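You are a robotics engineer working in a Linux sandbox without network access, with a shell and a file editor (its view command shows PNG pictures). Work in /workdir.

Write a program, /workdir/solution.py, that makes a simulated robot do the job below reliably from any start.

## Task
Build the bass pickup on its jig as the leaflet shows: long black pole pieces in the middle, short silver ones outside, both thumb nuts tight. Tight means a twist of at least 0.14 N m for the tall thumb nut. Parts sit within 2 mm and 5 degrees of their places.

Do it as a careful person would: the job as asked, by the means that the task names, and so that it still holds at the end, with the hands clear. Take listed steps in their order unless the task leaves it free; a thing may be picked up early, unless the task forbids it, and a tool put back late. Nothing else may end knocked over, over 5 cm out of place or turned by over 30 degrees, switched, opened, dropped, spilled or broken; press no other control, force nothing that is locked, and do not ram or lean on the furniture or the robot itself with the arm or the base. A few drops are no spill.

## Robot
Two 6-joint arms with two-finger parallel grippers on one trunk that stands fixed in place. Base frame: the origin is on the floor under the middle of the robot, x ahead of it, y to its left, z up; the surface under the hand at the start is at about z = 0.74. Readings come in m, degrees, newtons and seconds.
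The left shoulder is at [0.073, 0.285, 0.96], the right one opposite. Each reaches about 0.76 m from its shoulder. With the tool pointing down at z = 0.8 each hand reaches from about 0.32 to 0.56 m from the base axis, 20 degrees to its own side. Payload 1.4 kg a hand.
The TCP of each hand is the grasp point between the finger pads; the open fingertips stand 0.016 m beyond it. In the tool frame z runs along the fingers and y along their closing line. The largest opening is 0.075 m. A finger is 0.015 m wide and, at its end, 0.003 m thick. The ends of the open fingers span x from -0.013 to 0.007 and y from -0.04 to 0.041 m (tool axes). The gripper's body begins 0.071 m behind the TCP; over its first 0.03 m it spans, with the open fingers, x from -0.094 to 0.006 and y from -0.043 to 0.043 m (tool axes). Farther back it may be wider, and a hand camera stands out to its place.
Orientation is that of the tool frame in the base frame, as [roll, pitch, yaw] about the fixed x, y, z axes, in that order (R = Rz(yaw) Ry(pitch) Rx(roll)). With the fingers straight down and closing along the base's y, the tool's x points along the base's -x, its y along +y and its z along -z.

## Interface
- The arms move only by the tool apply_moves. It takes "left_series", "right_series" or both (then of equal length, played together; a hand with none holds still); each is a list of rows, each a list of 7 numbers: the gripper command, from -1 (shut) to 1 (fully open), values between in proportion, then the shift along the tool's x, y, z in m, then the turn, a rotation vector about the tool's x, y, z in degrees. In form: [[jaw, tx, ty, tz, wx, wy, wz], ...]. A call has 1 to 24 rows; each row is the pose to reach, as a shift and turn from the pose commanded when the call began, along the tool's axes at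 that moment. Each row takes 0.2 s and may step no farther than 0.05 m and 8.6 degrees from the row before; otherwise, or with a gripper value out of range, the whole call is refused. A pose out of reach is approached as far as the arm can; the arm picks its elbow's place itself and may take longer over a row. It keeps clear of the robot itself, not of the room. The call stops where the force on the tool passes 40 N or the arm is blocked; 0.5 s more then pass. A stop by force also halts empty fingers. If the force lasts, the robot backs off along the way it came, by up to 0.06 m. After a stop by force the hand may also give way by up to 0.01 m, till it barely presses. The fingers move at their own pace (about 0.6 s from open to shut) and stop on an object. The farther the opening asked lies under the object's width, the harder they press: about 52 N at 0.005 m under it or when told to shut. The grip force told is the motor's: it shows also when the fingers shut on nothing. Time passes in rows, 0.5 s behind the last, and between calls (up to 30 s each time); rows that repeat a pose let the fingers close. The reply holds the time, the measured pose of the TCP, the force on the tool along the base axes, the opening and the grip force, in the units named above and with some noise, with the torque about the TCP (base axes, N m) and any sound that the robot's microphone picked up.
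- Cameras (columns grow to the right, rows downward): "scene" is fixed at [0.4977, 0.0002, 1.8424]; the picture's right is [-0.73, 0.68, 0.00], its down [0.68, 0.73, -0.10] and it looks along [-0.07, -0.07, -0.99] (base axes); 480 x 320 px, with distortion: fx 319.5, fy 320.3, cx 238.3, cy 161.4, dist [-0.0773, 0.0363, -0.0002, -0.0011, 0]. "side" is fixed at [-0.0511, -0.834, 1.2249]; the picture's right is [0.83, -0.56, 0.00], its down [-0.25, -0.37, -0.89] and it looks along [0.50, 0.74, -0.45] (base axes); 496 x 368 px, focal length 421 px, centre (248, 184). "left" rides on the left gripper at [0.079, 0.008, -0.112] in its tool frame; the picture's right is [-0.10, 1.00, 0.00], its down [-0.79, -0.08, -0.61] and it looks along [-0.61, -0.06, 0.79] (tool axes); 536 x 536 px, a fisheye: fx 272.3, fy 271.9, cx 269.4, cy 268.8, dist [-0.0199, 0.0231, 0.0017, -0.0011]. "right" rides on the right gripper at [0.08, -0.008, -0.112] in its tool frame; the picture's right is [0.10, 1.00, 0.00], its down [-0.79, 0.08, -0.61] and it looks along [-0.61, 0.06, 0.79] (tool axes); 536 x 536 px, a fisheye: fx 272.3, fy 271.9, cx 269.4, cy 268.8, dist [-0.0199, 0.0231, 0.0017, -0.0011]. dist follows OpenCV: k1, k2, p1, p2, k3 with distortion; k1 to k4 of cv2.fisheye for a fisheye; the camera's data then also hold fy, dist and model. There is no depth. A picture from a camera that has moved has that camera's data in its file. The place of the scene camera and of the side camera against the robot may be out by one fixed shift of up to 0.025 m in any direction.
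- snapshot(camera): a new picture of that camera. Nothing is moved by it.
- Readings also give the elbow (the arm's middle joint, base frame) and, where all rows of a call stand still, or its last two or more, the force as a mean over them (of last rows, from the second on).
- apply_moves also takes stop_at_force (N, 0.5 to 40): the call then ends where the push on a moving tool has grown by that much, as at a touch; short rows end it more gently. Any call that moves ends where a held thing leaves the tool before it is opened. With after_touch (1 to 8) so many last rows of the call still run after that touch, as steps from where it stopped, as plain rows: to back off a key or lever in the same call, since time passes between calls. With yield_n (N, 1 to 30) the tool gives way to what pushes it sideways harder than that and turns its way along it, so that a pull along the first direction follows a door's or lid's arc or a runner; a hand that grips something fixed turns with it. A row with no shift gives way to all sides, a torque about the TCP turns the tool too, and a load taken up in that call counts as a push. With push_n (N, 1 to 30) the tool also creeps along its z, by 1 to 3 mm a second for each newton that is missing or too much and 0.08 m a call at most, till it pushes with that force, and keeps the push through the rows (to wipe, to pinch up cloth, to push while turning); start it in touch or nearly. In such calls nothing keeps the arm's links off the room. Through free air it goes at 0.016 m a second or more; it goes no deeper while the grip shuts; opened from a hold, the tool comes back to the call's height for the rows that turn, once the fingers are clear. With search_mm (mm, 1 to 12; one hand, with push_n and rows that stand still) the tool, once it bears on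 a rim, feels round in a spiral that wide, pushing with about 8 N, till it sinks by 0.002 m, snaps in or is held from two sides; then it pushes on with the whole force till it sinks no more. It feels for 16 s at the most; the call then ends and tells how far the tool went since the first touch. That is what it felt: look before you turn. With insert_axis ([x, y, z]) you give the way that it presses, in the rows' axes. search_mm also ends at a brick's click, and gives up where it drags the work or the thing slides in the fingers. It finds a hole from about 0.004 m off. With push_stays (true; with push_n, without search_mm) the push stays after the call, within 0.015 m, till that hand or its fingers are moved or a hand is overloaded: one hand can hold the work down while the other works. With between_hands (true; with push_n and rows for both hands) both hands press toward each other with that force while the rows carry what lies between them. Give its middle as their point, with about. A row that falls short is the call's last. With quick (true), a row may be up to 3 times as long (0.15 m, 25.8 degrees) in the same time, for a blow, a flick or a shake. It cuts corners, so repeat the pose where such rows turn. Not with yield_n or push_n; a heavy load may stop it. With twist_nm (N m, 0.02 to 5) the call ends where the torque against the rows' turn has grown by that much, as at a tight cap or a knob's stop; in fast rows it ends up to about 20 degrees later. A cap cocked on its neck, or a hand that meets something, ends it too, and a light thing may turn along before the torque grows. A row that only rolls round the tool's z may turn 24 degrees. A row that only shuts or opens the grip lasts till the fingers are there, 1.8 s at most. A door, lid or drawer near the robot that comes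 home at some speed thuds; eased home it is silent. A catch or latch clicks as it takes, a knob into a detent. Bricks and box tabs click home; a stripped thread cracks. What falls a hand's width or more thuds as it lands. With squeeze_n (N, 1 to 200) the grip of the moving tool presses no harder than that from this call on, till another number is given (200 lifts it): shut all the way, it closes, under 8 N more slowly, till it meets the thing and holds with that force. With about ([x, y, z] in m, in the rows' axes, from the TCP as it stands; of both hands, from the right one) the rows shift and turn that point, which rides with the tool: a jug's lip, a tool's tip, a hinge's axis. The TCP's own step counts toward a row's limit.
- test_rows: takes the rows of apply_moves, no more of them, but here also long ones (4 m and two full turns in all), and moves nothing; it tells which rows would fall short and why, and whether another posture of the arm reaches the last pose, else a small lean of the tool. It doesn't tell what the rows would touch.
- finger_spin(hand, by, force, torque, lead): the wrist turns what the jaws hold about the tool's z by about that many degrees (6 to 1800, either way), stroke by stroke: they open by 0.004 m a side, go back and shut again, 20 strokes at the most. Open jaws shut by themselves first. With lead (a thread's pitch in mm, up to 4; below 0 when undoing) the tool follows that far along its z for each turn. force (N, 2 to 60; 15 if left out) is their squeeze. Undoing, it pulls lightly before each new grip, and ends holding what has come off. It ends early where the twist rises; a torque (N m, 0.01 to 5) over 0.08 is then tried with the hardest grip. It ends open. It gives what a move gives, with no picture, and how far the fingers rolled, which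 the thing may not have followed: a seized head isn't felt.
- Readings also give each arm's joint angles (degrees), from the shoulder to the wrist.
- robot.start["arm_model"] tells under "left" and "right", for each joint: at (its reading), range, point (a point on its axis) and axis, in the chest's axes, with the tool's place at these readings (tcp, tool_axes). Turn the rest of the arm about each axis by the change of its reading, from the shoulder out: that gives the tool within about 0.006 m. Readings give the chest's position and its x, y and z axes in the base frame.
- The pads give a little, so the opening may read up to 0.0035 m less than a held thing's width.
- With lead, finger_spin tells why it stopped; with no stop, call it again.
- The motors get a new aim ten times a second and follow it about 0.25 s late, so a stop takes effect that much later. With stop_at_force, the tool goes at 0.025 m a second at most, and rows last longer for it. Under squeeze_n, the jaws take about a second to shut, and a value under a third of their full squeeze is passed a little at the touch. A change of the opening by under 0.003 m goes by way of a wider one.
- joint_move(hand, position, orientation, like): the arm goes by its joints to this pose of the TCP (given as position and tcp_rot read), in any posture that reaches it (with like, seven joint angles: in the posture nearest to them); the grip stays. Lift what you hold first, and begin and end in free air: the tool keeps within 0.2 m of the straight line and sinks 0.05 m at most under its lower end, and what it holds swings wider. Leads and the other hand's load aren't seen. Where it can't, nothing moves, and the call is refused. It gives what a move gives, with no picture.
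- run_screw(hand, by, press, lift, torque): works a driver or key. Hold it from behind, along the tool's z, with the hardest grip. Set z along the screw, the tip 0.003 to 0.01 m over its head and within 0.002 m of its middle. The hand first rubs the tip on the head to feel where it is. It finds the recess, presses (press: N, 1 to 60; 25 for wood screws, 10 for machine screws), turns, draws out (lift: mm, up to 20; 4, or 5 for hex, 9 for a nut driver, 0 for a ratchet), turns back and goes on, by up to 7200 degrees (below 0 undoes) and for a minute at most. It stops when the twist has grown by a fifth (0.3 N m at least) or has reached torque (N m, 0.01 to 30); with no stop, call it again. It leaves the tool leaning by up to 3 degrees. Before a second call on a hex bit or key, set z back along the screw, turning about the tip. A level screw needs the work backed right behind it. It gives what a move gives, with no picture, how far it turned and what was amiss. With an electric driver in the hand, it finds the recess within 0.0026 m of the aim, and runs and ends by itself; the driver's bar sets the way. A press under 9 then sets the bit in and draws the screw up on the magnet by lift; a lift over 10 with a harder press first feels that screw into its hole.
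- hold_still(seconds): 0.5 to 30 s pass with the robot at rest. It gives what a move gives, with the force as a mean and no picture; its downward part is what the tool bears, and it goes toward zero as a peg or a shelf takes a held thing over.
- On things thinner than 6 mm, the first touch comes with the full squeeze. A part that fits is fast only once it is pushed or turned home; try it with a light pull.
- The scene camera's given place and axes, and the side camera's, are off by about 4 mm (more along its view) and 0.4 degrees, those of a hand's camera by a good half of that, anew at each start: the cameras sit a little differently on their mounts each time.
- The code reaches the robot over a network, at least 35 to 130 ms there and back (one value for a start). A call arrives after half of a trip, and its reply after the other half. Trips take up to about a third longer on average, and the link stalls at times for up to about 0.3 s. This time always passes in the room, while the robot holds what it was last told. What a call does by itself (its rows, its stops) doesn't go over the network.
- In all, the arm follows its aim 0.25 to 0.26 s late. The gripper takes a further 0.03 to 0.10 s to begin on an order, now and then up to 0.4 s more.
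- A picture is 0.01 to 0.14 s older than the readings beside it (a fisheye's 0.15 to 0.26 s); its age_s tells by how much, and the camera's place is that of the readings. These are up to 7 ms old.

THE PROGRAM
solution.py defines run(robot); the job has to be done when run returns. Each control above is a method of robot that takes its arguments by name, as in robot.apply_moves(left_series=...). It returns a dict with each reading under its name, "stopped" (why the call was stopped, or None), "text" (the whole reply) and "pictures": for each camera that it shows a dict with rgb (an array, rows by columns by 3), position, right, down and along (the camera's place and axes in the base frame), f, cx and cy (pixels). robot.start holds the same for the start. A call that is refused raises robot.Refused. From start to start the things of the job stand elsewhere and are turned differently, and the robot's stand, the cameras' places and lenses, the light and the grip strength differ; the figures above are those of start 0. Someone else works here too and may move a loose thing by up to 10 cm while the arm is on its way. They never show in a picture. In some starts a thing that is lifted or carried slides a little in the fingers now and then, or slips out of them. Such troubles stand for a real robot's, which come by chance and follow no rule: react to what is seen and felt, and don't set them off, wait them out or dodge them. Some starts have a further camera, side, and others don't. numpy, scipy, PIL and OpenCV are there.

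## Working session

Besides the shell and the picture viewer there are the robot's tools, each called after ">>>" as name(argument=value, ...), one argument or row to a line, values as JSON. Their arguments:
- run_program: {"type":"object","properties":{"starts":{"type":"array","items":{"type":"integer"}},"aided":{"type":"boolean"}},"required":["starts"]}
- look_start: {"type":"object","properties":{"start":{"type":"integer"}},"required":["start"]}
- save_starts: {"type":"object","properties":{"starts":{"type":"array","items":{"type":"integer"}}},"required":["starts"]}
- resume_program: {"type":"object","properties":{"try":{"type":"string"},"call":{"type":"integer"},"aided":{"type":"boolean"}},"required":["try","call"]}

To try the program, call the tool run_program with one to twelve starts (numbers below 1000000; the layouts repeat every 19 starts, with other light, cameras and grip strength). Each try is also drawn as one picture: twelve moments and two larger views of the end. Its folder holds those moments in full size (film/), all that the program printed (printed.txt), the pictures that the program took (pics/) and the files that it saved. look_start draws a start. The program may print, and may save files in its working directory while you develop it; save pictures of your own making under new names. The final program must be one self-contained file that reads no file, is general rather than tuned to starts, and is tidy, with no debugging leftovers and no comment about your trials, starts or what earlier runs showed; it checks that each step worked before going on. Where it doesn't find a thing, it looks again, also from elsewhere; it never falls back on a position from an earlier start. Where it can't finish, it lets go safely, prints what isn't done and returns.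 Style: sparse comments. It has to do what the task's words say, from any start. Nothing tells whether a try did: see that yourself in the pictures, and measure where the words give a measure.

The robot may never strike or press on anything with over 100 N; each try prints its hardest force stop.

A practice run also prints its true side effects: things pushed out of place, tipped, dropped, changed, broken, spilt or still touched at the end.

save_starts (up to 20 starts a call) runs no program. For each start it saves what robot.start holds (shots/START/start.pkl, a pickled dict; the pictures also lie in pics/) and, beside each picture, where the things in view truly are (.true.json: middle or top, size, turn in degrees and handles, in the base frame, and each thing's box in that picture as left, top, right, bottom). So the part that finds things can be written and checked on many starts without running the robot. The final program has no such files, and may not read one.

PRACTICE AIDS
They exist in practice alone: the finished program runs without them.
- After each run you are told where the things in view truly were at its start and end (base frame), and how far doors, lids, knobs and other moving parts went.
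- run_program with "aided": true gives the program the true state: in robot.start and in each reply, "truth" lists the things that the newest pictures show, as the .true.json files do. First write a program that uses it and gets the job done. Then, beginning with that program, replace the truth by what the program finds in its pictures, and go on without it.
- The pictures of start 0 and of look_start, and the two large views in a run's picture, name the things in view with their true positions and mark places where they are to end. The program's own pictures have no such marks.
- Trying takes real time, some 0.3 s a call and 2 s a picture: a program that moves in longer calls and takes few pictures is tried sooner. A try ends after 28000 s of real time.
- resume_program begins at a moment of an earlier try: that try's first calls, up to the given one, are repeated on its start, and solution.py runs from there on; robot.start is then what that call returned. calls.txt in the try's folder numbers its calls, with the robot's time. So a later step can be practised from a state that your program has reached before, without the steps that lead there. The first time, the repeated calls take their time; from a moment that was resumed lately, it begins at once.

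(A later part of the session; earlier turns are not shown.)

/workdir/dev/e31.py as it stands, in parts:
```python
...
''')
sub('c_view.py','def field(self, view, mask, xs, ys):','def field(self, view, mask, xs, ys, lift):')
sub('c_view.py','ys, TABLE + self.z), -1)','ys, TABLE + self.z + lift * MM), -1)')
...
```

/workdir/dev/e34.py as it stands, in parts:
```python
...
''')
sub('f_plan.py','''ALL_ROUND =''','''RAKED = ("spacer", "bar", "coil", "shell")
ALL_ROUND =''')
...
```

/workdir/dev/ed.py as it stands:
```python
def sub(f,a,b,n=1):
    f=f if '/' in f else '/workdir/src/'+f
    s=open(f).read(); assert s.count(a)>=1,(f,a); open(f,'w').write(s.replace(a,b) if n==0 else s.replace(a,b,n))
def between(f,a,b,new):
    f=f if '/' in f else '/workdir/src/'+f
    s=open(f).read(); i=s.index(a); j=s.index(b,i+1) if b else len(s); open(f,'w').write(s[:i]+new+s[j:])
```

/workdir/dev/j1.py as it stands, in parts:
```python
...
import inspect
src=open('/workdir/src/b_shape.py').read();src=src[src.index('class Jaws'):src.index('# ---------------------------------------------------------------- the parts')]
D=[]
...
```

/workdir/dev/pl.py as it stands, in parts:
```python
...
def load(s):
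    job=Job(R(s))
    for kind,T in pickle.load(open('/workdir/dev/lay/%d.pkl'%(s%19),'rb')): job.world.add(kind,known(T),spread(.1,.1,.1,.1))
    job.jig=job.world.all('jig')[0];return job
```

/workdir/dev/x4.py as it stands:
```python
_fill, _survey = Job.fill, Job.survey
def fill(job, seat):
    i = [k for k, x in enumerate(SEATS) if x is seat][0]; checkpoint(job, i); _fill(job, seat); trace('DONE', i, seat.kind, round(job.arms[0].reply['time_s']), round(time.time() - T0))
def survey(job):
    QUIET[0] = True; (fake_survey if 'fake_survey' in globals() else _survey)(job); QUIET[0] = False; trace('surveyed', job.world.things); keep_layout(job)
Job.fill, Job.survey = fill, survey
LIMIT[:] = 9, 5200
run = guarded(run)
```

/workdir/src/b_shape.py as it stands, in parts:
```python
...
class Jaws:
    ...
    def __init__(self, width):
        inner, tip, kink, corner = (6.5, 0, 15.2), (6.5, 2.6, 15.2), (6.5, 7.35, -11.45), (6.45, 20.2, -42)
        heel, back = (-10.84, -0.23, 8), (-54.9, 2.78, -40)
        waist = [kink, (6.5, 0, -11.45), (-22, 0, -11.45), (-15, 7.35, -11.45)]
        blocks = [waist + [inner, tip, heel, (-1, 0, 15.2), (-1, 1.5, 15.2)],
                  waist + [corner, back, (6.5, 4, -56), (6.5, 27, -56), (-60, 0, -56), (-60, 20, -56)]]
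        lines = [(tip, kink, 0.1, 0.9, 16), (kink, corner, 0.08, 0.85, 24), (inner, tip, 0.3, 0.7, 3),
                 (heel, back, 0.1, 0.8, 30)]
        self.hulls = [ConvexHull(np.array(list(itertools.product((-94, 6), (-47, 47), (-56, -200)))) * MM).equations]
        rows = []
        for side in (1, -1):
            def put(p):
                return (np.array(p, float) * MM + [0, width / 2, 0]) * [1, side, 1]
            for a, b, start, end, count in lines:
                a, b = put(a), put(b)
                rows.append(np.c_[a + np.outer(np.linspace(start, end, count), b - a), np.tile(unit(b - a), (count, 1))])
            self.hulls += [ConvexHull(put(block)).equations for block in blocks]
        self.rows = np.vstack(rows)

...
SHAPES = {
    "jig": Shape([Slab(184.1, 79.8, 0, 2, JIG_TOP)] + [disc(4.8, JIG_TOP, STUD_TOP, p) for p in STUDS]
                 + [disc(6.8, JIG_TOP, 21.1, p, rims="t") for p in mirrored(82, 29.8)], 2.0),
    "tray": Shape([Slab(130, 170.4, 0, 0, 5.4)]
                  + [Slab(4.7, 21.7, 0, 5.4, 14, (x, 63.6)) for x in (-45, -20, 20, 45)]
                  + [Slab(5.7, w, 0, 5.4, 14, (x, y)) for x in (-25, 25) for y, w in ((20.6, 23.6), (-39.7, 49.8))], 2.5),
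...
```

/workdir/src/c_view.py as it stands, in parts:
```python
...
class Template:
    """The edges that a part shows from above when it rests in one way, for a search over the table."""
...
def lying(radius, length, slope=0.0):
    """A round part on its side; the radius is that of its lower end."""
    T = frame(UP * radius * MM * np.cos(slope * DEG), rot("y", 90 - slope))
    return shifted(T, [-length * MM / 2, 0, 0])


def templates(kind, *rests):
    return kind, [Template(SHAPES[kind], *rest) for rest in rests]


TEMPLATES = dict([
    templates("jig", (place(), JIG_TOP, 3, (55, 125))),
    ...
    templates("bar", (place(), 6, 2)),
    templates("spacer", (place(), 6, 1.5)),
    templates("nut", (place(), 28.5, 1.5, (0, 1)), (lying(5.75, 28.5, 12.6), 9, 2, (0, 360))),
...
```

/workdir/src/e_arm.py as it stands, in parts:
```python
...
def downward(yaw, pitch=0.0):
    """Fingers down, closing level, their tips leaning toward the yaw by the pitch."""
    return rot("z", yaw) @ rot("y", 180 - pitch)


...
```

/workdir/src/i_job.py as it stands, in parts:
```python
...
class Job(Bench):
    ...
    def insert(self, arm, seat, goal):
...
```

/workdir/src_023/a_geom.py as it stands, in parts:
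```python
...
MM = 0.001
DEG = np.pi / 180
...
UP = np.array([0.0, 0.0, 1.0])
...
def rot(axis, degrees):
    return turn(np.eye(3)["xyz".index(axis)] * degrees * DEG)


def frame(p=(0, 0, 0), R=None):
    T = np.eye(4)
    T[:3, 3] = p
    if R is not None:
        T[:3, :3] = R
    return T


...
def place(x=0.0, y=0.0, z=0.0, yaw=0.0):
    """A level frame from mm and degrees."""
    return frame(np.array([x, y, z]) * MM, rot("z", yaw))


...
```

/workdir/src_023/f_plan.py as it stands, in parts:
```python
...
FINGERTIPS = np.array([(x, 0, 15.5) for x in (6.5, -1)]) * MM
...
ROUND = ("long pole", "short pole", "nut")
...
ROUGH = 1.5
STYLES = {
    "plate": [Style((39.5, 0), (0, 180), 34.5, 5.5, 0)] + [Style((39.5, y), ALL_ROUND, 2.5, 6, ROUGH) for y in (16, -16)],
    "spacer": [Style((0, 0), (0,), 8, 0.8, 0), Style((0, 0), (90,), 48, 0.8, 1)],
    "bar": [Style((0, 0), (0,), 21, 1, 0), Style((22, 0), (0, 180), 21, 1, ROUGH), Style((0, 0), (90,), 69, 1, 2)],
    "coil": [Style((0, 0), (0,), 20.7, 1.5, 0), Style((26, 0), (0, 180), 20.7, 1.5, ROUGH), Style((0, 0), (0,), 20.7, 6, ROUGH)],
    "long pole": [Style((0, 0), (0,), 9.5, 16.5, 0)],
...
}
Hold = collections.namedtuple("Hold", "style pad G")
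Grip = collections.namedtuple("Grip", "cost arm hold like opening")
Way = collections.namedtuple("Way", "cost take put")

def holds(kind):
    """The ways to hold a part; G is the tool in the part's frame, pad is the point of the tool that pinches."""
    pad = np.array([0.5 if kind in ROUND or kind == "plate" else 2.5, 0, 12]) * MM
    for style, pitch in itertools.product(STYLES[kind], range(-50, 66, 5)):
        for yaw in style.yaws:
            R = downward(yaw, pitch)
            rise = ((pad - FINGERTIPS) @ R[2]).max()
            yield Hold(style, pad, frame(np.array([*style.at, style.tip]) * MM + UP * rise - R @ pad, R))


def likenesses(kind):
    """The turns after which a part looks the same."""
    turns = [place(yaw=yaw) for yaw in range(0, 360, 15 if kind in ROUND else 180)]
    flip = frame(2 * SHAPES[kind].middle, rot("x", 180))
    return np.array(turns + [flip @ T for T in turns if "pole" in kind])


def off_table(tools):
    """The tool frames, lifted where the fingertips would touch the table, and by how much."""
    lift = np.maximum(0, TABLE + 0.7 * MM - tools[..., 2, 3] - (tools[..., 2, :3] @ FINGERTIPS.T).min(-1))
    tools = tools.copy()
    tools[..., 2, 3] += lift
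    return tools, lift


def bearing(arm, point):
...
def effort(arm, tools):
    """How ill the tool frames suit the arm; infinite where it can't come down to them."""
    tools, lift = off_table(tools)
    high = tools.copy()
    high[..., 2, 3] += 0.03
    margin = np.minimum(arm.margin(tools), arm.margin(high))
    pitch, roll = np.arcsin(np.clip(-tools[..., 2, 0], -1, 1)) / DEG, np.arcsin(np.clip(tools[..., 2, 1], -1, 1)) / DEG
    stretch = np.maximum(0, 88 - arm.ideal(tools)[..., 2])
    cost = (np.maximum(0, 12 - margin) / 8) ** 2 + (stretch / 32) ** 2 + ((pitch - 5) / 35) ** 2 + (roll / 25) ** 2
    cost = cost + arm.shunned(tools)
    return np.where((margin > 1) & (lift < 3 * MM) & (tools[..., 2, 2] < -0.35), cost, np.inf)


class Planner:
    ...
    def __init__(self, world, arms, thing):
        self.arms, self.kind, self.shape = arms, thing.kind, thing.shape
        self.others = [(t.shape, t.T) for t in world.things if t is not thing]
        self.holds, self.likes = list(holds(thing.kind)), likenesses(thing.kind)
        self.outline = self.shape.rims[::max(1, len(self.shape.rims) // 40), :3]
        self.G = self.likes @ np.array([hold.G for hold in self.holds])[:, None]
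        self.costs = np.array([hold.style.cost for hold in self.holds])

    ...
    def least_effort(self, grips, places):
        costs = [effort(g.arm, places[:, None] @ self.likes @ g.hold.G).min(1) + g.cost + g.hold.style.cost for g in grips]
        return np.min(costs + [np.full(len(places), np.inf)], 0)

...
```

```bash
cd /workdir/dev; for s in 1 3 4 5 7 9 10 11 12 14 16; do echo "== $s"; grep -E " way | MISHAP|DONE" /workdir/runs/023_start$s/dbg.txt | awk '/ way /{printf "%s | ", $0; next} {print}' | sed -E 's/ +/ /g; s/ way / /g; s/ o[0-9]+ / /g; s/ False//g; s/ w[0-9]+@[0-9-]+//g' | grep -E "pole|MISHAP" | cut -c1-210; done | head -150
```

```text
== 1
 225 long pole(466,-247,4.9,88,0.6) <right p20 y180 c0.2> <right p20 y-60 c0.3> | 397 MISHAP the long pole does not go into its seat
 411 long pole(431,-276,5.0,88,0.4) <right p20 y15 c0.2> <right p20 y-60 c0.3> | 437 DONE 6 long pole 313 2157
 437 long pole(431,-215,5.0,87,0.2) <right p0 y-150 c0.0> <right p0 y-165 c0.2> | 466 DONE 7 long pole 313 2280
 466 long pole(466,-188,4.9,85,0.5) <right p20 y-150 c0.2> <right p20 y-30 c0.4> | 492 DONE 8 long pole 313 2418
 492 long pole(358,-54,0.0,130,0.0) <right p0 y15 c0.0> <right p0 y-165 c0.3> | 505 MISHAP the fingers missed the long pole
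 510 long pole(377,-70,4.7,-41,90.0) <right p55 y0 c1.3> <right p55 y-15 c2.1> | 563 DONE 9 long pole 313 2650
 563 short pole(428,-186,5.1,86,0.8) <right p15 y-45 c0.1> <right p15 y-30 c0.3> | 590 DONE 10 short pole 313 2750
 590 short pole(455,-278,5.0,88,0.2) <right p5 y-105 c0.0> <right p5 y-165 c0.1> | 620 DONE 11 short pole 313 2876
 620 short pole(420,-249,5.1,91,0.9) <right p20 y180 c0.2> <right p20 y-30 c0.6> | 646 DONE 12 short pole 313 3027
 646 short pole(451,-218,5.1,89,1.2) <right p20 y0 c0.2> <right p20 y-30 c0.3> | 672 DONE 13 short pole 313 3129
== 3
 244 long pole(456,7,5.5,111,0.4) <left p25 y180 c0.3> <left p25 y-105 c0.6> | 275 DONE 6 long pole 413 1099
 275 long pole(435,-33,5.6,111,0.2) <left p20 y-150 c0.3> <left p20 y-105 c0.5> | 316 DONE 7 long pole 460 1255
 316 long pole(475,-48,5.5,113,0.2) <left p30 y-150 c0.6> <left p30 y-135 c0.6> | 341 DONE 8 long pole 490 1383
 341 long pole(453,-85,5.5,112,0.6) <left p25 y-150 c0.7> <left p25 y-135 c0.5> | 379 DONE 9 long pole 536 1555
 379 short pole(413,1,5.6,114,0.8) <left p30 y-150 c0.5> <left p30 y-150 c0.9> | 407 DONE 10 short pole 570 1703
 407 short pole(455,-9,5.3,113,0.6) <left p25 y-150 c0.3> <left p25 y-150 c0.6> | 431 DONE 11 short pole 598 1806
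 431 short pole(432,-47,5.3,113,0.4) <left p25 y-165 c0.3> <left p25 y-135 c0.6> | 466 DONE 12 short pole 640 1980
 466 short pole(473,-56,5.1,116,0.4) <left p25 y-150 c0.7> <left p25 y-135 c0.5> | 495 DONE 13 short pole 675 2099
== 4
 264 long pole(541,-198,5.2,114,0.2) <right p20 y-105 c0.2> <right p20 y105 c0.2> | 307 DONE 6 long pole 363 1268
 307 long pole(565,-254,5.3,114,0.2) <right p20 y-105 c0.3> <right p20 y120 c0.3> | 351 DONE 7 long pole 363 1424
 351 long pole(554,-156,5.3,115,0.3) <right p20 y-105 c0.4> <right p20 y150 c0.2> | 391 DONE 8 long pole 363 1653
 391 long pole(576,-214,5.4,112,0.4) <right p20 y-105 c0.5> <right p20 y135 c0.2> | 423 DONE 9 long pole 363 1784
 423 short pole(517,-173,5.6,114,0.3) <right p-5 y15 c0.1> <right p-5 y15 c0.3> | 464 DONE 10 short pole 363 1893
 464 short pole(537,-229,5.5,112,0.3) <right p20 y-105 c0.2> <right p20 y150 c0.4> | 498 DONE 11 short pole 363 2023
 498 short pole(553,-189,5.4,114,0.6) <right p20 y-105 c0.3> <right p20 y150 c0.2> | 525 DONE 12 short pole 363 2138
 525 short pole(573,-247,5.6,113,0.5) <right p20 y-105 c0.4> <right p20 y150 c0.2> | 551 DONE 13 short pole 363 2259
== 5
 31 plate(441,400,0.0,52,0.1) <left p15 y180 c0.1> <left p15 y0 c0.5> | 34 MISHAP the plate is not where it was
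 233 long pole(355,-274,5.1,89,0.4) <right p0 y-90 c0.0> <right p0 y-165 c0.2> | 248 MISHAP stopped in row 8 (right hand): the held thing left the tool
 248 long pole(390,-245,5.0,89,0.3) <right p0 y-45 c0.0> <right p0 y-165 c0.2> | 282 DONE 6 long pole 369 1221
 282 long pole(355,-214,5.2,87,0.3) <right p0 y-30 c0.0> <right p0 y60 c0.0> | 312 DONE 7 long pole 369 1342
 312 long pole(373,-53,0.3,-0,0.1) <right p-5 y150 c0.1> <right p-5 y-165 c0.3> | 344 DONE 8 long pole 369 1460
 348 long pole(348,-280,5.3,86,0.9) <right p5 y-45 c0.0> <right p5 y-150 c0.1> | 392 DONE 9 long pole 369 1646
 392 short pole(355,-187,5.2,87,0.9) <right p0 y-165 c0.0> <right p0 y-165 c0.1> | 420 DONE 10 short pole 369 1779
 420 short pole(385,-278,5.0,87,0.3) <right p5 y-75 c0.0> <right p5 y30 c0.0> | 450 DONE 11 short pole 369 1936
 450 short pole(351,-247,5.1,89,0.7) <right p20 y15 c0.2> <right p20 y-30 c0.3> | 479 DONE 12 short pole 369 2086
 479 short pole(383,-219,5.1,87,0.6) <right p15 y30 c0.1> <right p15 y-30 c0.2> | 509 DONE 13 short pole 369 2228
== 7
 164 coil(211,324,0.0,173,0.1) <left p0 y180 c1.5> <left p0 y0 c0.2> | 168 MISHAP the coil is not where it was
 204 coil(212,324,0.0,173,0.1) <left p5 y180 c2.2> <left p5 y180 c0.4> | 208 MISHAP the coil is not where it was
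 282 long pole(362,59,5.3,97,2.3) <left p0 y-165 c0.0> <left p0 y135 c0.1> | 306 DONE 6 long pole 474 1280
 306 long pole(331,25,5.5,97,0.5) <left p5 y165 c0.0> <left p5 y-15 c0.0> | 338 DONE 7 long pole 518 1418
 338 long pole(338,-34,5.8,98,0.3) <left p0 y105 c0.0> <left p0 y0 c0.0> | 378 DONE 8 long pole 576 1589
 378 long pole(367,2,5.6,98,0.2) <left p5 y120 c0.0> <left p5 y-30 c0.1> | 416 DONE 9 long pole 632 1749
 416 short pole(325,60,5.5,97,0.6) <left p0 y120 c0.0> <left p0 y-15 c0.2> | 449 DONE 10 short pole 678 1830
 449 short pole(330,2,5.5,97,0.2) <left p5 y-165 c0.0> <left p5 y-15 c0.0> | 482 DONE 11 short pole 724 1980
 482 short pole(357,37,5.3,97,0.5) <left p5 y-75 c0.0> <left p5 y0 c0.0> | 506 DONE 12 short pole 756 2122
 506 short pole(365,-19,5.4,96,0.7) <left p5 y120 c0.0> <left p5 y-30 c0.0> | 536 DONE 13 short pole 804 2248
 536 shell(349,-207,0.1,88,0.2) <right p35 y0 c0.7> <right p35 y0 c1.4> | 551 MISHAP stopped in row 10 (right hand): the held thing left the tool
 555 shell(422,-135,1.5,84,0.4) <right p30 y0 c0.5> <right p30 y0 c1.8> | 592 MISHAP the shell is not in its seat
 592 shell(450,119,27.5,90,6.6) <left p5 y180 c0.1> <left p5 y180 c0.1> | 682 MISHAP the shell is not in its seat
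 682 shell(450,119,27.6,-90,6.7) <left p5 y0 c0.1> <left p5 y180 c0.1> | 782 MISHAP the shell is not in its seat
 782 shell(450,119,27.5,-90,6.7) <left p5 y0 c0.1> <left p5 y180 c0.1> | 879 MISHAP the shell is not in its seat
== 9
 242 long pole(399,-30,5.2,77,0.6) <left p20 y-150 c0.2> <left p20 y-120 c0.4> | 271 DONE 6 long pole 410 1143
 271 long pole(359,-52,5.3,77,0.3) <left p15 y-135 c0.1> <left p15 y-120 c0.4> | 301 DONE 7 long pole 447 1259
 301 long pole(346,-108,5.3,79,2.9) <left p25 y-105 c0.3> <left p25 y-135 c0.4> | 312 MISHAP the fingers missed the long pole
 313 long pole(381,-83,5.4,80,0.2) <left p25 y-150 c0.3> <left p25 y-135 c0.4> | 353 DONE 8 long pole 510 1465
 362 long pole(379,-80,5.4,80,0.7) <left p20 y-150 c0.3> <left p20 y-135 c0.3> | 376 MISHAP the fingers missed the long pole
 381 long pole(379,-80,5.4,80,0.5) <left p-10 y-15 c0.3> <left p-10 y0 c0.4> | 394 MISHAP the fingers missed the long pole
 399 long pole(524,-195,0.1,0,0.0) <right p35 y-30 c0.7> <right p35 y-30 c1.4> | 449 DONE 9 long pole 600 1897
 449 short pole(355,-14,5.2,80,1.0) <left p20 y135 c0.2> <left p20 y-150 c0.8> | 478 DONE 10 short pole 701 2031
 478 short pole(345,-73,5.3,80,0.6) <left p20 y165 c0.2> <left p20 y-165 c0.5> | 491 MISHAP the short pole has left the fingers
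 493 MISHAP stopped in row 1 (left hand): the held thing left the tool
 494 short pole(381,-47,5.3,81,1.0) <left p25 y-120 c0.4> <left p25 y-150 c0.6> | 529 DONE 11 short pole 766 2248
 529 short pole(369,-103,5.4,79,0.5) <left p25 y-135 c0.6> <left p25 y-135 c0.4> | 557 DONE 12 short pole 800 2378
 563 short pole(336,-58,5.5,80,0.5) <left p5 y120 c0.1> <left p5 y150 c0.3> | 569 MISHAP the short pole is not where it was
 576 short pole(336,-59,5.5,81,0.9) <left p10 y-60 c0.1> <left p10 y-30 c0.4> | 613 MISHAP the fingers missed the short pole
 618 short pole(335,-59,5.5,81,1.4) <left p20 y-135 c0.3> <left p20 y-150 c0.4> | 632 MISHAP the fingers missed the short pole
 650 MISHAP no short pole can be taken
 675 MISHAP no short pole can be taken
== 10
 258 long pole(446,-149,5.2,82,0.6) <right p30 y30 c0.5> <right p30 y-60 c0.9> | 394 MISHAP the long pole does not go into its seat
 403 long pole(412,-3,-0.1,90,0.1) <left p25 y-120 c0.3> <left p25 y-120 c0.7> | 431 DONE 6 long pole 622 2004
 431 long pole(408,-174,4.9,82,0.4) <right p25 y30 c0.3> <right p25 y-30 c0.9> | 488 DONE 7 long pole 628 2466
 488 long pole(398,-236,4.8,83,0.5) <right p35 y15 c0.7> <right p35 y-30 c1.2> | 626 MISHAP the long pole does not go into its seat
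 635 long pole(406,2,-0.1,-15,0.0) <left p25 y30 c0.3> <left p25 y-135 c0.6> | 663 DONE 8 long pole 904 3311
 663 long pole(435,-210,4.7,85,0.7) <right p25 y15 c0.3> <right p25 y-30 c1.3> | 693 DONE 9 long pole 910 3455
 693 short pole(406,-148,5.2,83,0.5) <right p25 y30 c0.3> <right p25 y-45 c1.3> | 695 MISHAP the short pole is not where it was
 696 short pole(424,-241,4.7,81,0.8) <right p25 y-165 c0.3> <right p25 y-45 c1.3> | 746 DONE 10 short pole 910 3719
 746 short pole(434,-181,4.9,81,1.7) <right p20 y-165 c0.2> <right p20 y-30 c1.0> | 760 MISHAP stopped in row 8 (right hand): the held thing left the tool
 760 short pole(393,-206,5.0,79,0.6) <right p20 y-165 c0.2> <right p20 y-30 c1.0> | 786 DONE 11 short pole 910 3852
 790 short pole(399,-149,5.2,79,0.3) <left p30 y-135 c0.8> <left p30 y-135 c0.5> | 858 DONE 12 short pole 1161 4134
 875 short pole(430,-157,4.9,78,0.9) <right p25 y-90 c0.3> <right p25 y-30 c1.5> | 887 MISHAP the fingers missed the short pole
 892 short pole(431,-153,4.9,78,1.8) <right p25 y0 c0.3> <right p25 y-30 c1.5> | 905 MISHAP the fingers missed the short pole
 944 MISHAP no short pole can be taken
1001 MISHAP no short pole can be taken
1026 MISHAP no short pole can be taken
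1044 MISHAP no short pole can be taken
== 11
 31 plate(530,457,0.1,114,0.2) <left p20 y0 c1.3> <left p20 y0 c0.7> | 58 MISHAP stopped in row 7 (left hand): the held thing left the tool
 228 bar(648,-83,-0.3,91,0.1) <right p40 y180 c1.9> <right p40 y180 c1.0> (array([ 0.36, -0.02]), np.float64(150.0)) | 267 MISHAP the fingers missed the bar
 485 long pole(419,5,0.4,-0,0.1) <left p25 y-90 c0.3> <left p25 y-120 c0.8> | 510 DONE 6 long pole 729 1728
 510 long pole(361,-140,5.5,85,0.4) <right p25 y15 c0.3> <right p25 y-45 c0.5> | 830 MISHAP the long pole does not go into its seat
 839 long pole(407,8,0.0,105,0.1) <left p20 y-90 c0.2> <left p20 y-120 c0.6> | 866 DONE 7 long pole 1152 3014
 867 long pole(356,-200,5.5,85,0.2) <right p30 y30 c0.5> <right p30 y-30 c0.9> | 1190 MISHAP the long pole does not go into its seat
1193 MISHAP the long pole has left the fingers
1195 MISHAP stopped in row 1 (right hand): the held thing left the tool
1196 long pole(390,-173,5.3,87,0.6) <right p30 y-150 c0.5> <right p30 y-30 c1.0> | 1228 DONE 8 long pole 1160 4193
1234 long pole(427,6,4.7,135,90.0) <left p-40 y180 c1.7> <left p-40 y-15 c2.2> | 1289 DONE 9 long pole 1652 4430
1289 short pole(352,-170,5.5,85,0.5) <right p25 y30 c0.3> <right p25 y-45 c0.8> | 1331 DONE 10 short pole 1658 4627
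1331 short pole(387,-146,5.4,83,0.5) <right p20 y45 c0.2> <right p20 y-30 c0.6> | 1361 DONE 11 short pole 1658 4758
1361 short pole(354,-113,5.5,82,0.3) <left p25 y-135 c0.3> <left p25 y-135 c0.5> | 1414 DONE 12 short pole 1823 4919
1415 short pole(375,-207,5.4,83,0.4) <right p25 y-150 c0.3> <right p25 y-30 c0.9> | 1441 DONE 13 short pole 1830 5036
== 12
 337 long pole(516,-232,4.8,120,0.3) <right p20 y-75 c0.2> <right p20 y-60 c0.2> | 364 DONE 6 long pole 474 1406
 364 long pole(531,-189,4.8,120,0.4) <right p20 y-105 c0.2> <right p20 y-90 c0.3> | 471 MISHAP the long pole is not in its seat
 472 long pole(437,-42,37.1,-1,31.3) <right p20 y135 c0.3> <right p20 y-90 c0.3> | 500 MISHAP the long pole has moved
 501 long pole(543,-283,4.8,120,0.2) <right p20 y-120 c0.2> <right p20 y-90 c0.3> | 534 DONE 7 long pole 474 2595
 534 long pole(555,-240,4.7,122,0.2) <right p20 y-120 c0.3> <right p20 y-30 c0.4> | 564 DONE 8 long pole 474 2732
 564 MISHAP no long pole can be taken
 572 long pole(547,-242,4.9,120,1.8) <right p20 y-120 c0.3> <right p20 y-30 c0.3> | 590 MISHAP the fingers missed the long pole
 649 long pole(297,2,4.8,80,90.0) <left p-40 y180 c1.7> <left p-40 y-15 c1.9> | 681 DONE 9 long pole 1042 3163
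 681 short pole(490,-205,5.0,119,0.9) <right p15 y-60 c0.1> <right p15 y-30 c0.3> | 712 DONE 10 short pole 1048 3285
 712 short pole(520,-258,5.0,119,0.3) <right p0 y135 c0.1> <right p0 y-165 c0.1> | 740 DONE 11 short pole 1048 3393
 740 short pole(532,-214,4.9,121,0.8) <right p20 y-75 c0.3> <right p20 y-30 c0.5> | 771 DONE 12 short pole 1048 3524
 771 short pole(560,-268,4.9,120,0.5) <right p20 y-90 c0.4> <right p20 y-30 c0.3> | 823 DONE 13 short pole 1048 3813
== 14
 226 long pole(412,2,5.5,98,0.6) <left p20 y-150 c0.2> <left p20 y-120 c0.3> | 256 DONE 6 long pole 380 1097
 256 long pole(383,-33,5.6,98,0.1) <left p0 y105 c0.1> <left p0 y135 c0.1> | 288 DONE 7 long pole 418 1210
 288 long pole(421,-55,5.5,98,0.3) <left p20 y-150 c0.3> <left p20 y-135 c0.3> | 361 DONE 8 long pole 505 1585
 361 long pole(390,-88,5.5,99,0.1) <left p20 y-150 c0.4> <left p20 y-150 c0.3> | 397 DONE 9 long pole 545 1733
 397 short pole(382,-57,5.5,99,0.6) <left p20 y-150 c0.2> <left p20 y-150 c0.5> | 426 DONE 10 short pole 580 1854
 426 short pole(372,7,5.5,97,0.1) <left p15 y-45 c0.1> <left p15 y-150 c0.3> | 451 DONE 11 short pole 614 1972
 451 short pole(408,-17,5.6,95,0.6) <left p20 y-165 c0.2> <left p20 y-135 c0.3> | 478 DONE 12 short pole 645 2074
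 478 short pole(411,-73,5.4,96,0.3) <left p20 y-150 c0.4> <left p20 y-150 c0.3> | 502 DONE 13 short pole 675 2179
== 16
 237 coil(297,153,0.2,141,0.2) <left p15 y180 c0.2> <left p15 y180 c1.0> | 250 MISHAP stopped in row 7 (left hand): the held thing left the tool
 305 long pole(445,-168,5.1,105,0.3) <right p20 y15 c0.2> <right p20 y-45 c0.4> | 333 DONE 6 long pole 449 1356
 334 long pole(470,-130,5.2,104,0.6) <right p-5 y165 c0.1> <right p-5 y-165 c0.3> | 365 DONE 7 long pole 449 1484
 366 long pole(459,-225,5.5,105,0.4) <right p25 y165 c0.3> <right p25 y-30 c0.5> | 409 DONE 8 long pole 449 1706
 410 long pole(482,-188,5.2,107,0.1) <right p20 y-120 c0.2> <right p20 y-30 c0.3> | 450 DONE 9 long pole 449 1882
 451 short pole(431,-142,5.2,105,0.8) <right p20 y15 c0.2> <right p20 y-30 c0.4> | 496 DONE 10 short pole 449 2073
 497 short pole(443,-199,5.4,103,0.3) <right p0 y15 c0.0> <right p0 y-165 c0.2> | 541 DONE 11 short pole 449 2280
 542 short pole(482,-220,5.4,105,0.3) <right p25 y-120 c0.3> <right p25 y-30 c0.7> | 601 DONE 12 short pole 449 2659
 602 short pole(462,-164,5.2,104,0.5) <right p20 y180 c0.2> <right p20 y-30 c0.5> | 651 DONE 13 short pole 449 2843
```

```bash
cd /workdir/runs; ls 023_start4 023_start4/film | head -40; tail -30 023_start4/printed.txt | cut -c1-220; cat /workdir/dev/rep.py | head -40
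```

```text
023_start4:
calls.txt
ck
dbg.txt
film
film.png
layout.pkl
moves.txt
ov
pics
printed.txt
solution.py

023_start4/film:
00_0s.png
01_41s.png
02_106s.png
03_169s.png
04_236s.png
05_327s.png
06_456s.png
07_626s.png
08_815s.png
09_1009s.png
10_1181s.png
11_1369s.png
the pickup is built and both nuts are tight
# replays recorded replies: from rep import *; robot=Replay(dir)
import pickle,os,sys,glob,time,json,numpy as np
G={'__name__':'sol'};exec(open('/workdir/solution.py').read(),G);globals().update({k:v for k,v in G.items() if not k.startswith('__')})
def records(run):
    d=glob.glob('/workdir/runs/'+run)[0]
    return pickle.load(open(d+'/start.pkl','rb')),[pickle.load(open(f,'rb')) for f in sorted(glob.glob(d+'/rec/*.pkl'))]
class Stub:
    def __init__(s,start): s.start=start
def replay_views(run):
    """yields (job, arm, view) for each hand picture"""
    start,rec=records(run);job=Job(Stub(start))
    for arm in job.arms: arm.find_mount(arm.view(start['pictures'][arm.name]))
    for name,r in rec:
        if name!='snapshot':
            for arm in job.arms:
                q=np.array(r[arm.name+'_joint angles'])[[0,1,3,4,5,6]]
                if np.abs(q-arm.q).max()>0.3: arm.take(r)
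        else:
            for arm in job.arms:
                if arm.name in r['pictures']: yield job,arm,arm.view(r['pictures'][arm.name])
def truths(run):
    start,rec=records(run);L=list(start['truth'])
    for name,r in rec: L+=r.get('truth') or []
    return list({(t['name'],tuple(np.round(t['centre'],2))):t for t in L}.values())
```

```bash
cd /workdir/runs; for s in 4 7 12; do echo == $s; grep -E "way .*pole|down |sits .*pole|lowered" 023_start$s/dbg.txt | awk '/pole/{on=1} on' | sed -E 's/ +/ /g' | cut -c1-120 | awk '/ way /{printf "\n%s", substr($0,1,55); next} / lowered /{n++; next} {printf " | %d %s", n, $0; n=0}' | cut -c1-250; echo; done
```

```text
== 4

 264 way long pole(541,-198,5.2,114,0.2) <right w10@0 p | 1  304 down [ 0.87 -0.09 2.2 0.4 -0.1 -0.26] | 0  307 sits long pole [0.5 0. ] [-0. -0. -0.] [ 0. -0. -0.]
 307 way long pole(565,-254,5.3,114,0.2) <right w10@0 p | 2  348 down [-0.22 -0.11 8.95 0.32 -0.13 -0.06] | 0  351 sits long pole [0.5 0. ] [-0. -0. -0.] [ 0. -0. -0.]
 351 way long pole(554,-156,5.3,115,0.3) <right w10@0 p | 3  388 down [ 0.59 -0.59 9.57 0.21 -0.07 -0. ] | 0  391 sits long pole [0.47 0. ] [-0. 0. -0.] [0. 0. 0.]
 391 way long pole(576,-214,5.4,112,0.4) <right w10@0 p | 1  420 down [ 2.32 -0.63 7.52 0.07 -0.49 -0.22] | 0  423 sits long pole [0.51 0. ] [-0. -0. -0.] [0. 0. 0.]
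 423 way short pole(517,-173,5.6,114,0.3) <right w10@0  | 1  461 down [-1.78 1.55 9.78 0.65 0.08 0.17] | 0  464 sits short pole [0.37 0.4 ] [ 5.78 -0.47 2.59] [8.68 0.7 3.92]
 464 way short pole(537,-229,5.5,112,0.3) <right w10@0  | 1  495 down [-0.55 -0.68 5.52 0.13 0.08 -0.12] | 0  498 sits short pole [0.72 0.79] [-0.8 -0.71 1.04] [-0.29 0.47 1.55]
 498 way short pole(553,-189,5.4,114,0.6) <right w10@0  | 1  522 down [-0.75 0.08 8.31 0.34 0.04 0.01] | 0  525 sits short pole [0.68 0.75] [-1.62 -0.09 1.02] [0.04 0.6 1.75]
 525 way short pole(573,-247,5.6,113,0.5) <right w10@0  | 1  548 down [-0.68 -0.53 5.18 0.37 0.07 -0.09] | 0  551 sits short pole [0.69 0.81] [-1.22 -0.98 0.99] [0.12 0.57 1.83]

== 7

 282 way long pole(362,59,5.3,97,2.3) <left w10@0 p0 y- | 1  303 down [-0.46 -0.05 4.2 0.08 -0.55 0.25] | 0  306 sits long pole [0.35 0.37] [-1.91 -0.86 -5.52] [-1.47 -0.63 -5.36]
 306 way long pole(331,25,5.5,97,0.5) <left w10@0 p5 y1 | 1  331 down [-0.01 0.38 4.04 0.35 0.44 0.15] | 0  334 sits long pole [0. 0.] [-0. -0. 0.] [ 0. -0. 0.] | 0  338 sits long pole [0.59 0.34] [-0.95 1.08 0.86] [-0.48 1.65 1.09]
 338 way long pole(338,-34,5.8,98,0.3) <left w10@0 p0 y | 1  371 down [ 0.63 -0.2 4.96 0.18 -0.03 0.04] | 0  374 sits long pole [0. 0.38] [ 0.82 4.46 -0.64] [ 0.88 5.78 -0.18] | 0  378 sits long pole [0.44 0.46] [-0.69 -0.34 0.18] [-0.06 -0.28 0.38]
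 378 way long pole(367,2,5.6,98,0.2) <left w10@0 p5 y12 | 3  409 down [ 0.99 0.14 11.99 0.2 0.6 -0.13] | 0  412 sits long pole [0. 0.42] [-2.68 0.06 -4.76] [-2.14 1.35 -4.26] | 0  416 sits long pole [0.49 0.61] [-1.04 -0.07 -8.09] [ 0.86 0.33 -7.43]
 416 way short pole(325,60,5.5,97,0.6) <left w10@0 p0 y | 1  446 down [ 0.91 -1.41 1.45 -0.21 -0.54 -0.02] | 0  449 sits short pole [0.41 0.37] [-5.27 -2.53 -0.32] [-4.36 -1.62 0.14]
 449 way short pole(330,2,5.5,97,0.2) <left w10@0 p5 y- | 1  479 down [-0.09 -0.32 4.83 0.26 -0.18 -0.19] | 0  482 sits short pole [0.53 0.6 ] [-1.47 -0.26 2.57] [0.21 0.85 3.39]
 482 way short pole(357,37,5.3,97,0.5) <left w10@0 p5 y | 1  503 down [-0.91 -0.32 7.64 -0.11 -0.35 -0.33] | 0  506 sits short pole [0.57 0.63] [-0.71 -0.38 0.29] [0.06 1.01 0.92]
 506 way short pole(365,-19,5.4,96,0.7) <left w10@0 p5  | 1  533 down [-0.71 -0.21 5.43 0.22 -0.16 -0.21] | 0  536 sits short pole [0.6 0.6] [-1.39 -0.2 2.09] [-0.59 -0.16 2.4 ]

== 12

 337 way long pole(516,-232,4.8,120,0.3) <right w10@0 p | 1  361 down [-0.96 0.05 8.37 0.48 0.39 -0.45] | 0  364 sits long pole [0.6 0. ] [ 0. -0. -0.] [0. 0. 0.]
 364 way long pole(531,-189,4.8,120,0.4) <right w10@0 p | 3  405 down [ 6.94 0.05 13.19 0.23 -2.02 -0.89] | 3  422 down [ 2.39 -0.34 15.03 -0.95 -1.88 -0.52] | 3  440 down [ 3.82 -0.39 15.54 -1.05 -2.11 -0.55] | 3  464 down [ 2.82 -0.67 12.96 -0.38 -
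 472 way long pole(437,-42,37.1,-1,31.3) <right w10@0 p
 501 way long pole(543,-283,4.8,120,0.2) <right w10@0 p | 1  531 down [ 0.63 0.06 2.72 -0.38 0.53 0.16] | 0  534 sits long pole [0.51 0. ] [-0. 0. -0.] [-0. 0. 0.]
 534 way long pole(555,-240,4.7,122,0.2) <right w10@0 p | 1  557 down [-0.45 0.27 4.11 0.39 -0.04 -0.14] | 0  560 sits long pole [0. 0.37] [0.65 6.61 2.96] [3.21 7.45 3.97] | 0  564 sits long pole [0.59 0.61] [-0.92 -2.16 4.57] [-0.46 -1.33 4.84]
 572 way long pole(547,-242,4.9,120,1.8) <right w10@0 p
 649 way long pole(297,2,4.8,80,90.0) <left w10@0 p-40  | 1  678 down [-1.01 -2.25 8.85 -0.7 0.74 -0.16] | 0  681 sits long pole [0.61 0.25] [-0.07 -0.5 0.05] [-0.04 -0.49 0.06]
 681 way short pole(490,-205,5.0,119,0.9) <right w10@0  | 1  709 down [-0.12 0.06 6.04 0.3 -0.24 0.01] | 0  712 sits short pole [0.62 0.66] [-0.65 -0.21 1.22] [-0.24 0.71 1.61]
 712 way short pole(520,-258,5.0,119,0.3) <right w10@0  | 1  737 down [ 0.16 -0.04 5.69 -0.17 0.17 -0.04] | 0  740 sits short pole [0.63 0.65] [0.29 0.11 0.06] [0.92 1.85 0.81]
 740 way short pole(532,-214,4.9,121,0.8) <right w10@0  | 1  768 down [-0.07 -0.3 6.15 0.45 -0.19 -0.05] | 0  771 sits short pole [0.68 0.74] [-1.11 -0.5 1. ] [-0.3 0.7 1.58]
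 771 way short pole(560,-268,4.9,120,0.5) <right w10@0  | 1  820 down [ 0.76 -0.44 4.8 0.36 -0.1 -0.11] | 0  823 sits short pole [0.7 0.73] [-0.11 0.01 0.39] [0.01 0.36 0.53]
```

```bash
cd /workdir/dev; cat > /tmp/e1.py <<'EOF'
import sys; sys.path.insert(0,'/workdir/dev')
from ed import *
sub('b_shape.py','(6.5, 2.6, 15.2), (6.5, 7.35, -11.45)','(6.5, 2.8, 15.2), (6.5, 7.45, -11.45)')
sub('b_shape.py','(-10.84, -0.23, 8)','(-10.84, -0.33, 8)')
sub('b_shape.py','(-15, 7.35, -11.45)','(-15, 7.45, -11.45)')
between('c_view.py','def templates(kind','TEMPLATES = ','''LYING = {"nut": lying(5.75, 28.5, 12.6), "long pole": lying(4.75, 28), "short pole": lying(4.75, 25),
         "spacer": frame(np.array([0, 3, 4]) * MM, rot("x", 90))}


def templates(kind, *rests):
    return kind, [Template(SHAPES[kind], *rest) for rest in rests]


''')
between('c_view.py','    templates("spacer"',None,'''    templates("spacer", (place(), 6, 1.5), (LYING["spacer"], 8, 1.5)),
    templates("nut", (place(), 28.5, 1.5, (0, 1)), (LYING["nut"], 9, 2, (0, 360))),
    templates("long pole", (place(), 27.5, 1.5, (0, 1)), (LYING["long pole"], 5, 1.5)),
    templates("short pole", (place(), 24.5, 1.5, (0, 1)), (LYING["short pole"], 5, 1.5))])
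''')
# holds
between('f_plan.py','Hold = collections','Grip = collections','''# The pitches of the hand at which its camera shows a held part well enough to seat it.
SEATING = {"long pole": (15, 40), "short pole": (15, 40), "nut": (-15, 35)}
Hold = collections.namedtuple("Hold", "style pad G cost")
''')
between('f_plan.py','def holds(kind)','def off_table','''def holds(kind):
    """The ways to hold a part; G is the tool in the part's frame, pad is the point of the tool that pinches."""
    pad = np.array([0.5 if kind in ROUND or kind == "plate" else 2.5, 0, 12]) * MM
    low, high = SEATING.get(kind, (-30, 55))
    across = [-105, -90, -75, 75, 90, 105] * (kind in LYING)
    for style, pitch in itertools.product(STYLES[kind], [*range(-50, 66, 5), *across]):
        for yaw in style.yaws:
            R = downward(yaw, pitch)
            rise = ((pad - FINGERTIPS) @ R[2]).max()
            G = frame(np.array([*style.at, style.tip]) * MM + UP * rise - R @ pad, R)
            yield Hold(style, pad, G, style.cost if low <= pitch <= high else max(style.cost, ROUGH))


def pitch_of(tools):
    return np.arcsin(np.clip(-tools[..., 2, 0], -1, 1)) / DEG


def likenesses(kind):
    """The turns after which a part looks the same."""
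    turns = [place(yaw=yaw) for yaw in range(0, 360, 15 if kind in ROUND else 180)]
    flip = frame(2 * SHAPES[kind].middle, rot("x", 180))
    return np.array(turns + [flip @ T for T in turns if "pole" in kind or kind == "spacer"])


''')
sub('f_plan.py','pitch, roll = np.arcsin(np.clip(-tools[..., 2, 0], -1, 1)) / DEG, np.arcsin','pitch, roll = pitch_of(tools), np.arcsin')
sub('f_plan.py','np.array([hold.style.cost for hold in self.holds])','np.array([hold.cost for hold in self.holds])')
sub('f_plan.py','g.cost + g.hold.style.cost','g.cost + g.hold.cost')
EOF
python3 /tmp/e1.py; cd /workdir/dev; ./mk.sh x4.py; cat > /tmp/t.py <<'EOF'
import sys; sys.path.insert(0,'/workdir/dev')
from pl import *
job=load(8)
for t in job.world.things: print(t)
EOF
python3 /tmp/t.py
```

```text
jig(550,-29,-0.8,90,0.1)
leaflet(796,-104,130.5,-79,69.5)
tray(593,199,-0.1,92,0.2)
rack(524,-250,0.2,125,0.1)
shell(395,-104,0.5,1,0.2)
plate(311,169,0.1,93,0.0)
coil(342,98,0.0,39,0.1)
coil(740,238,-0.0,84,0.1)
long pole(547,-253,5.0,125,0.1)
short pole(519,-272,5.0,125,0.3)
short pole(530,-228,5.1,125,0.4)
long pole(502,-248,5.1,125,0.4)
short pole(564,-278,5.1,125,0.4)
long pole(536,-297,5.0,125,0.1)
short pole(485,-223,5.1,125,0.6)
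spacer(528,229,14.1,92,0.3)
spacer(531,164,14.2,92,0.5)
nut(622,-304,-0.1,0,0.1)
nut(530,-433,-0.2,0,0.0)
long pole(675,-21,-0.1,0,0.0)
```

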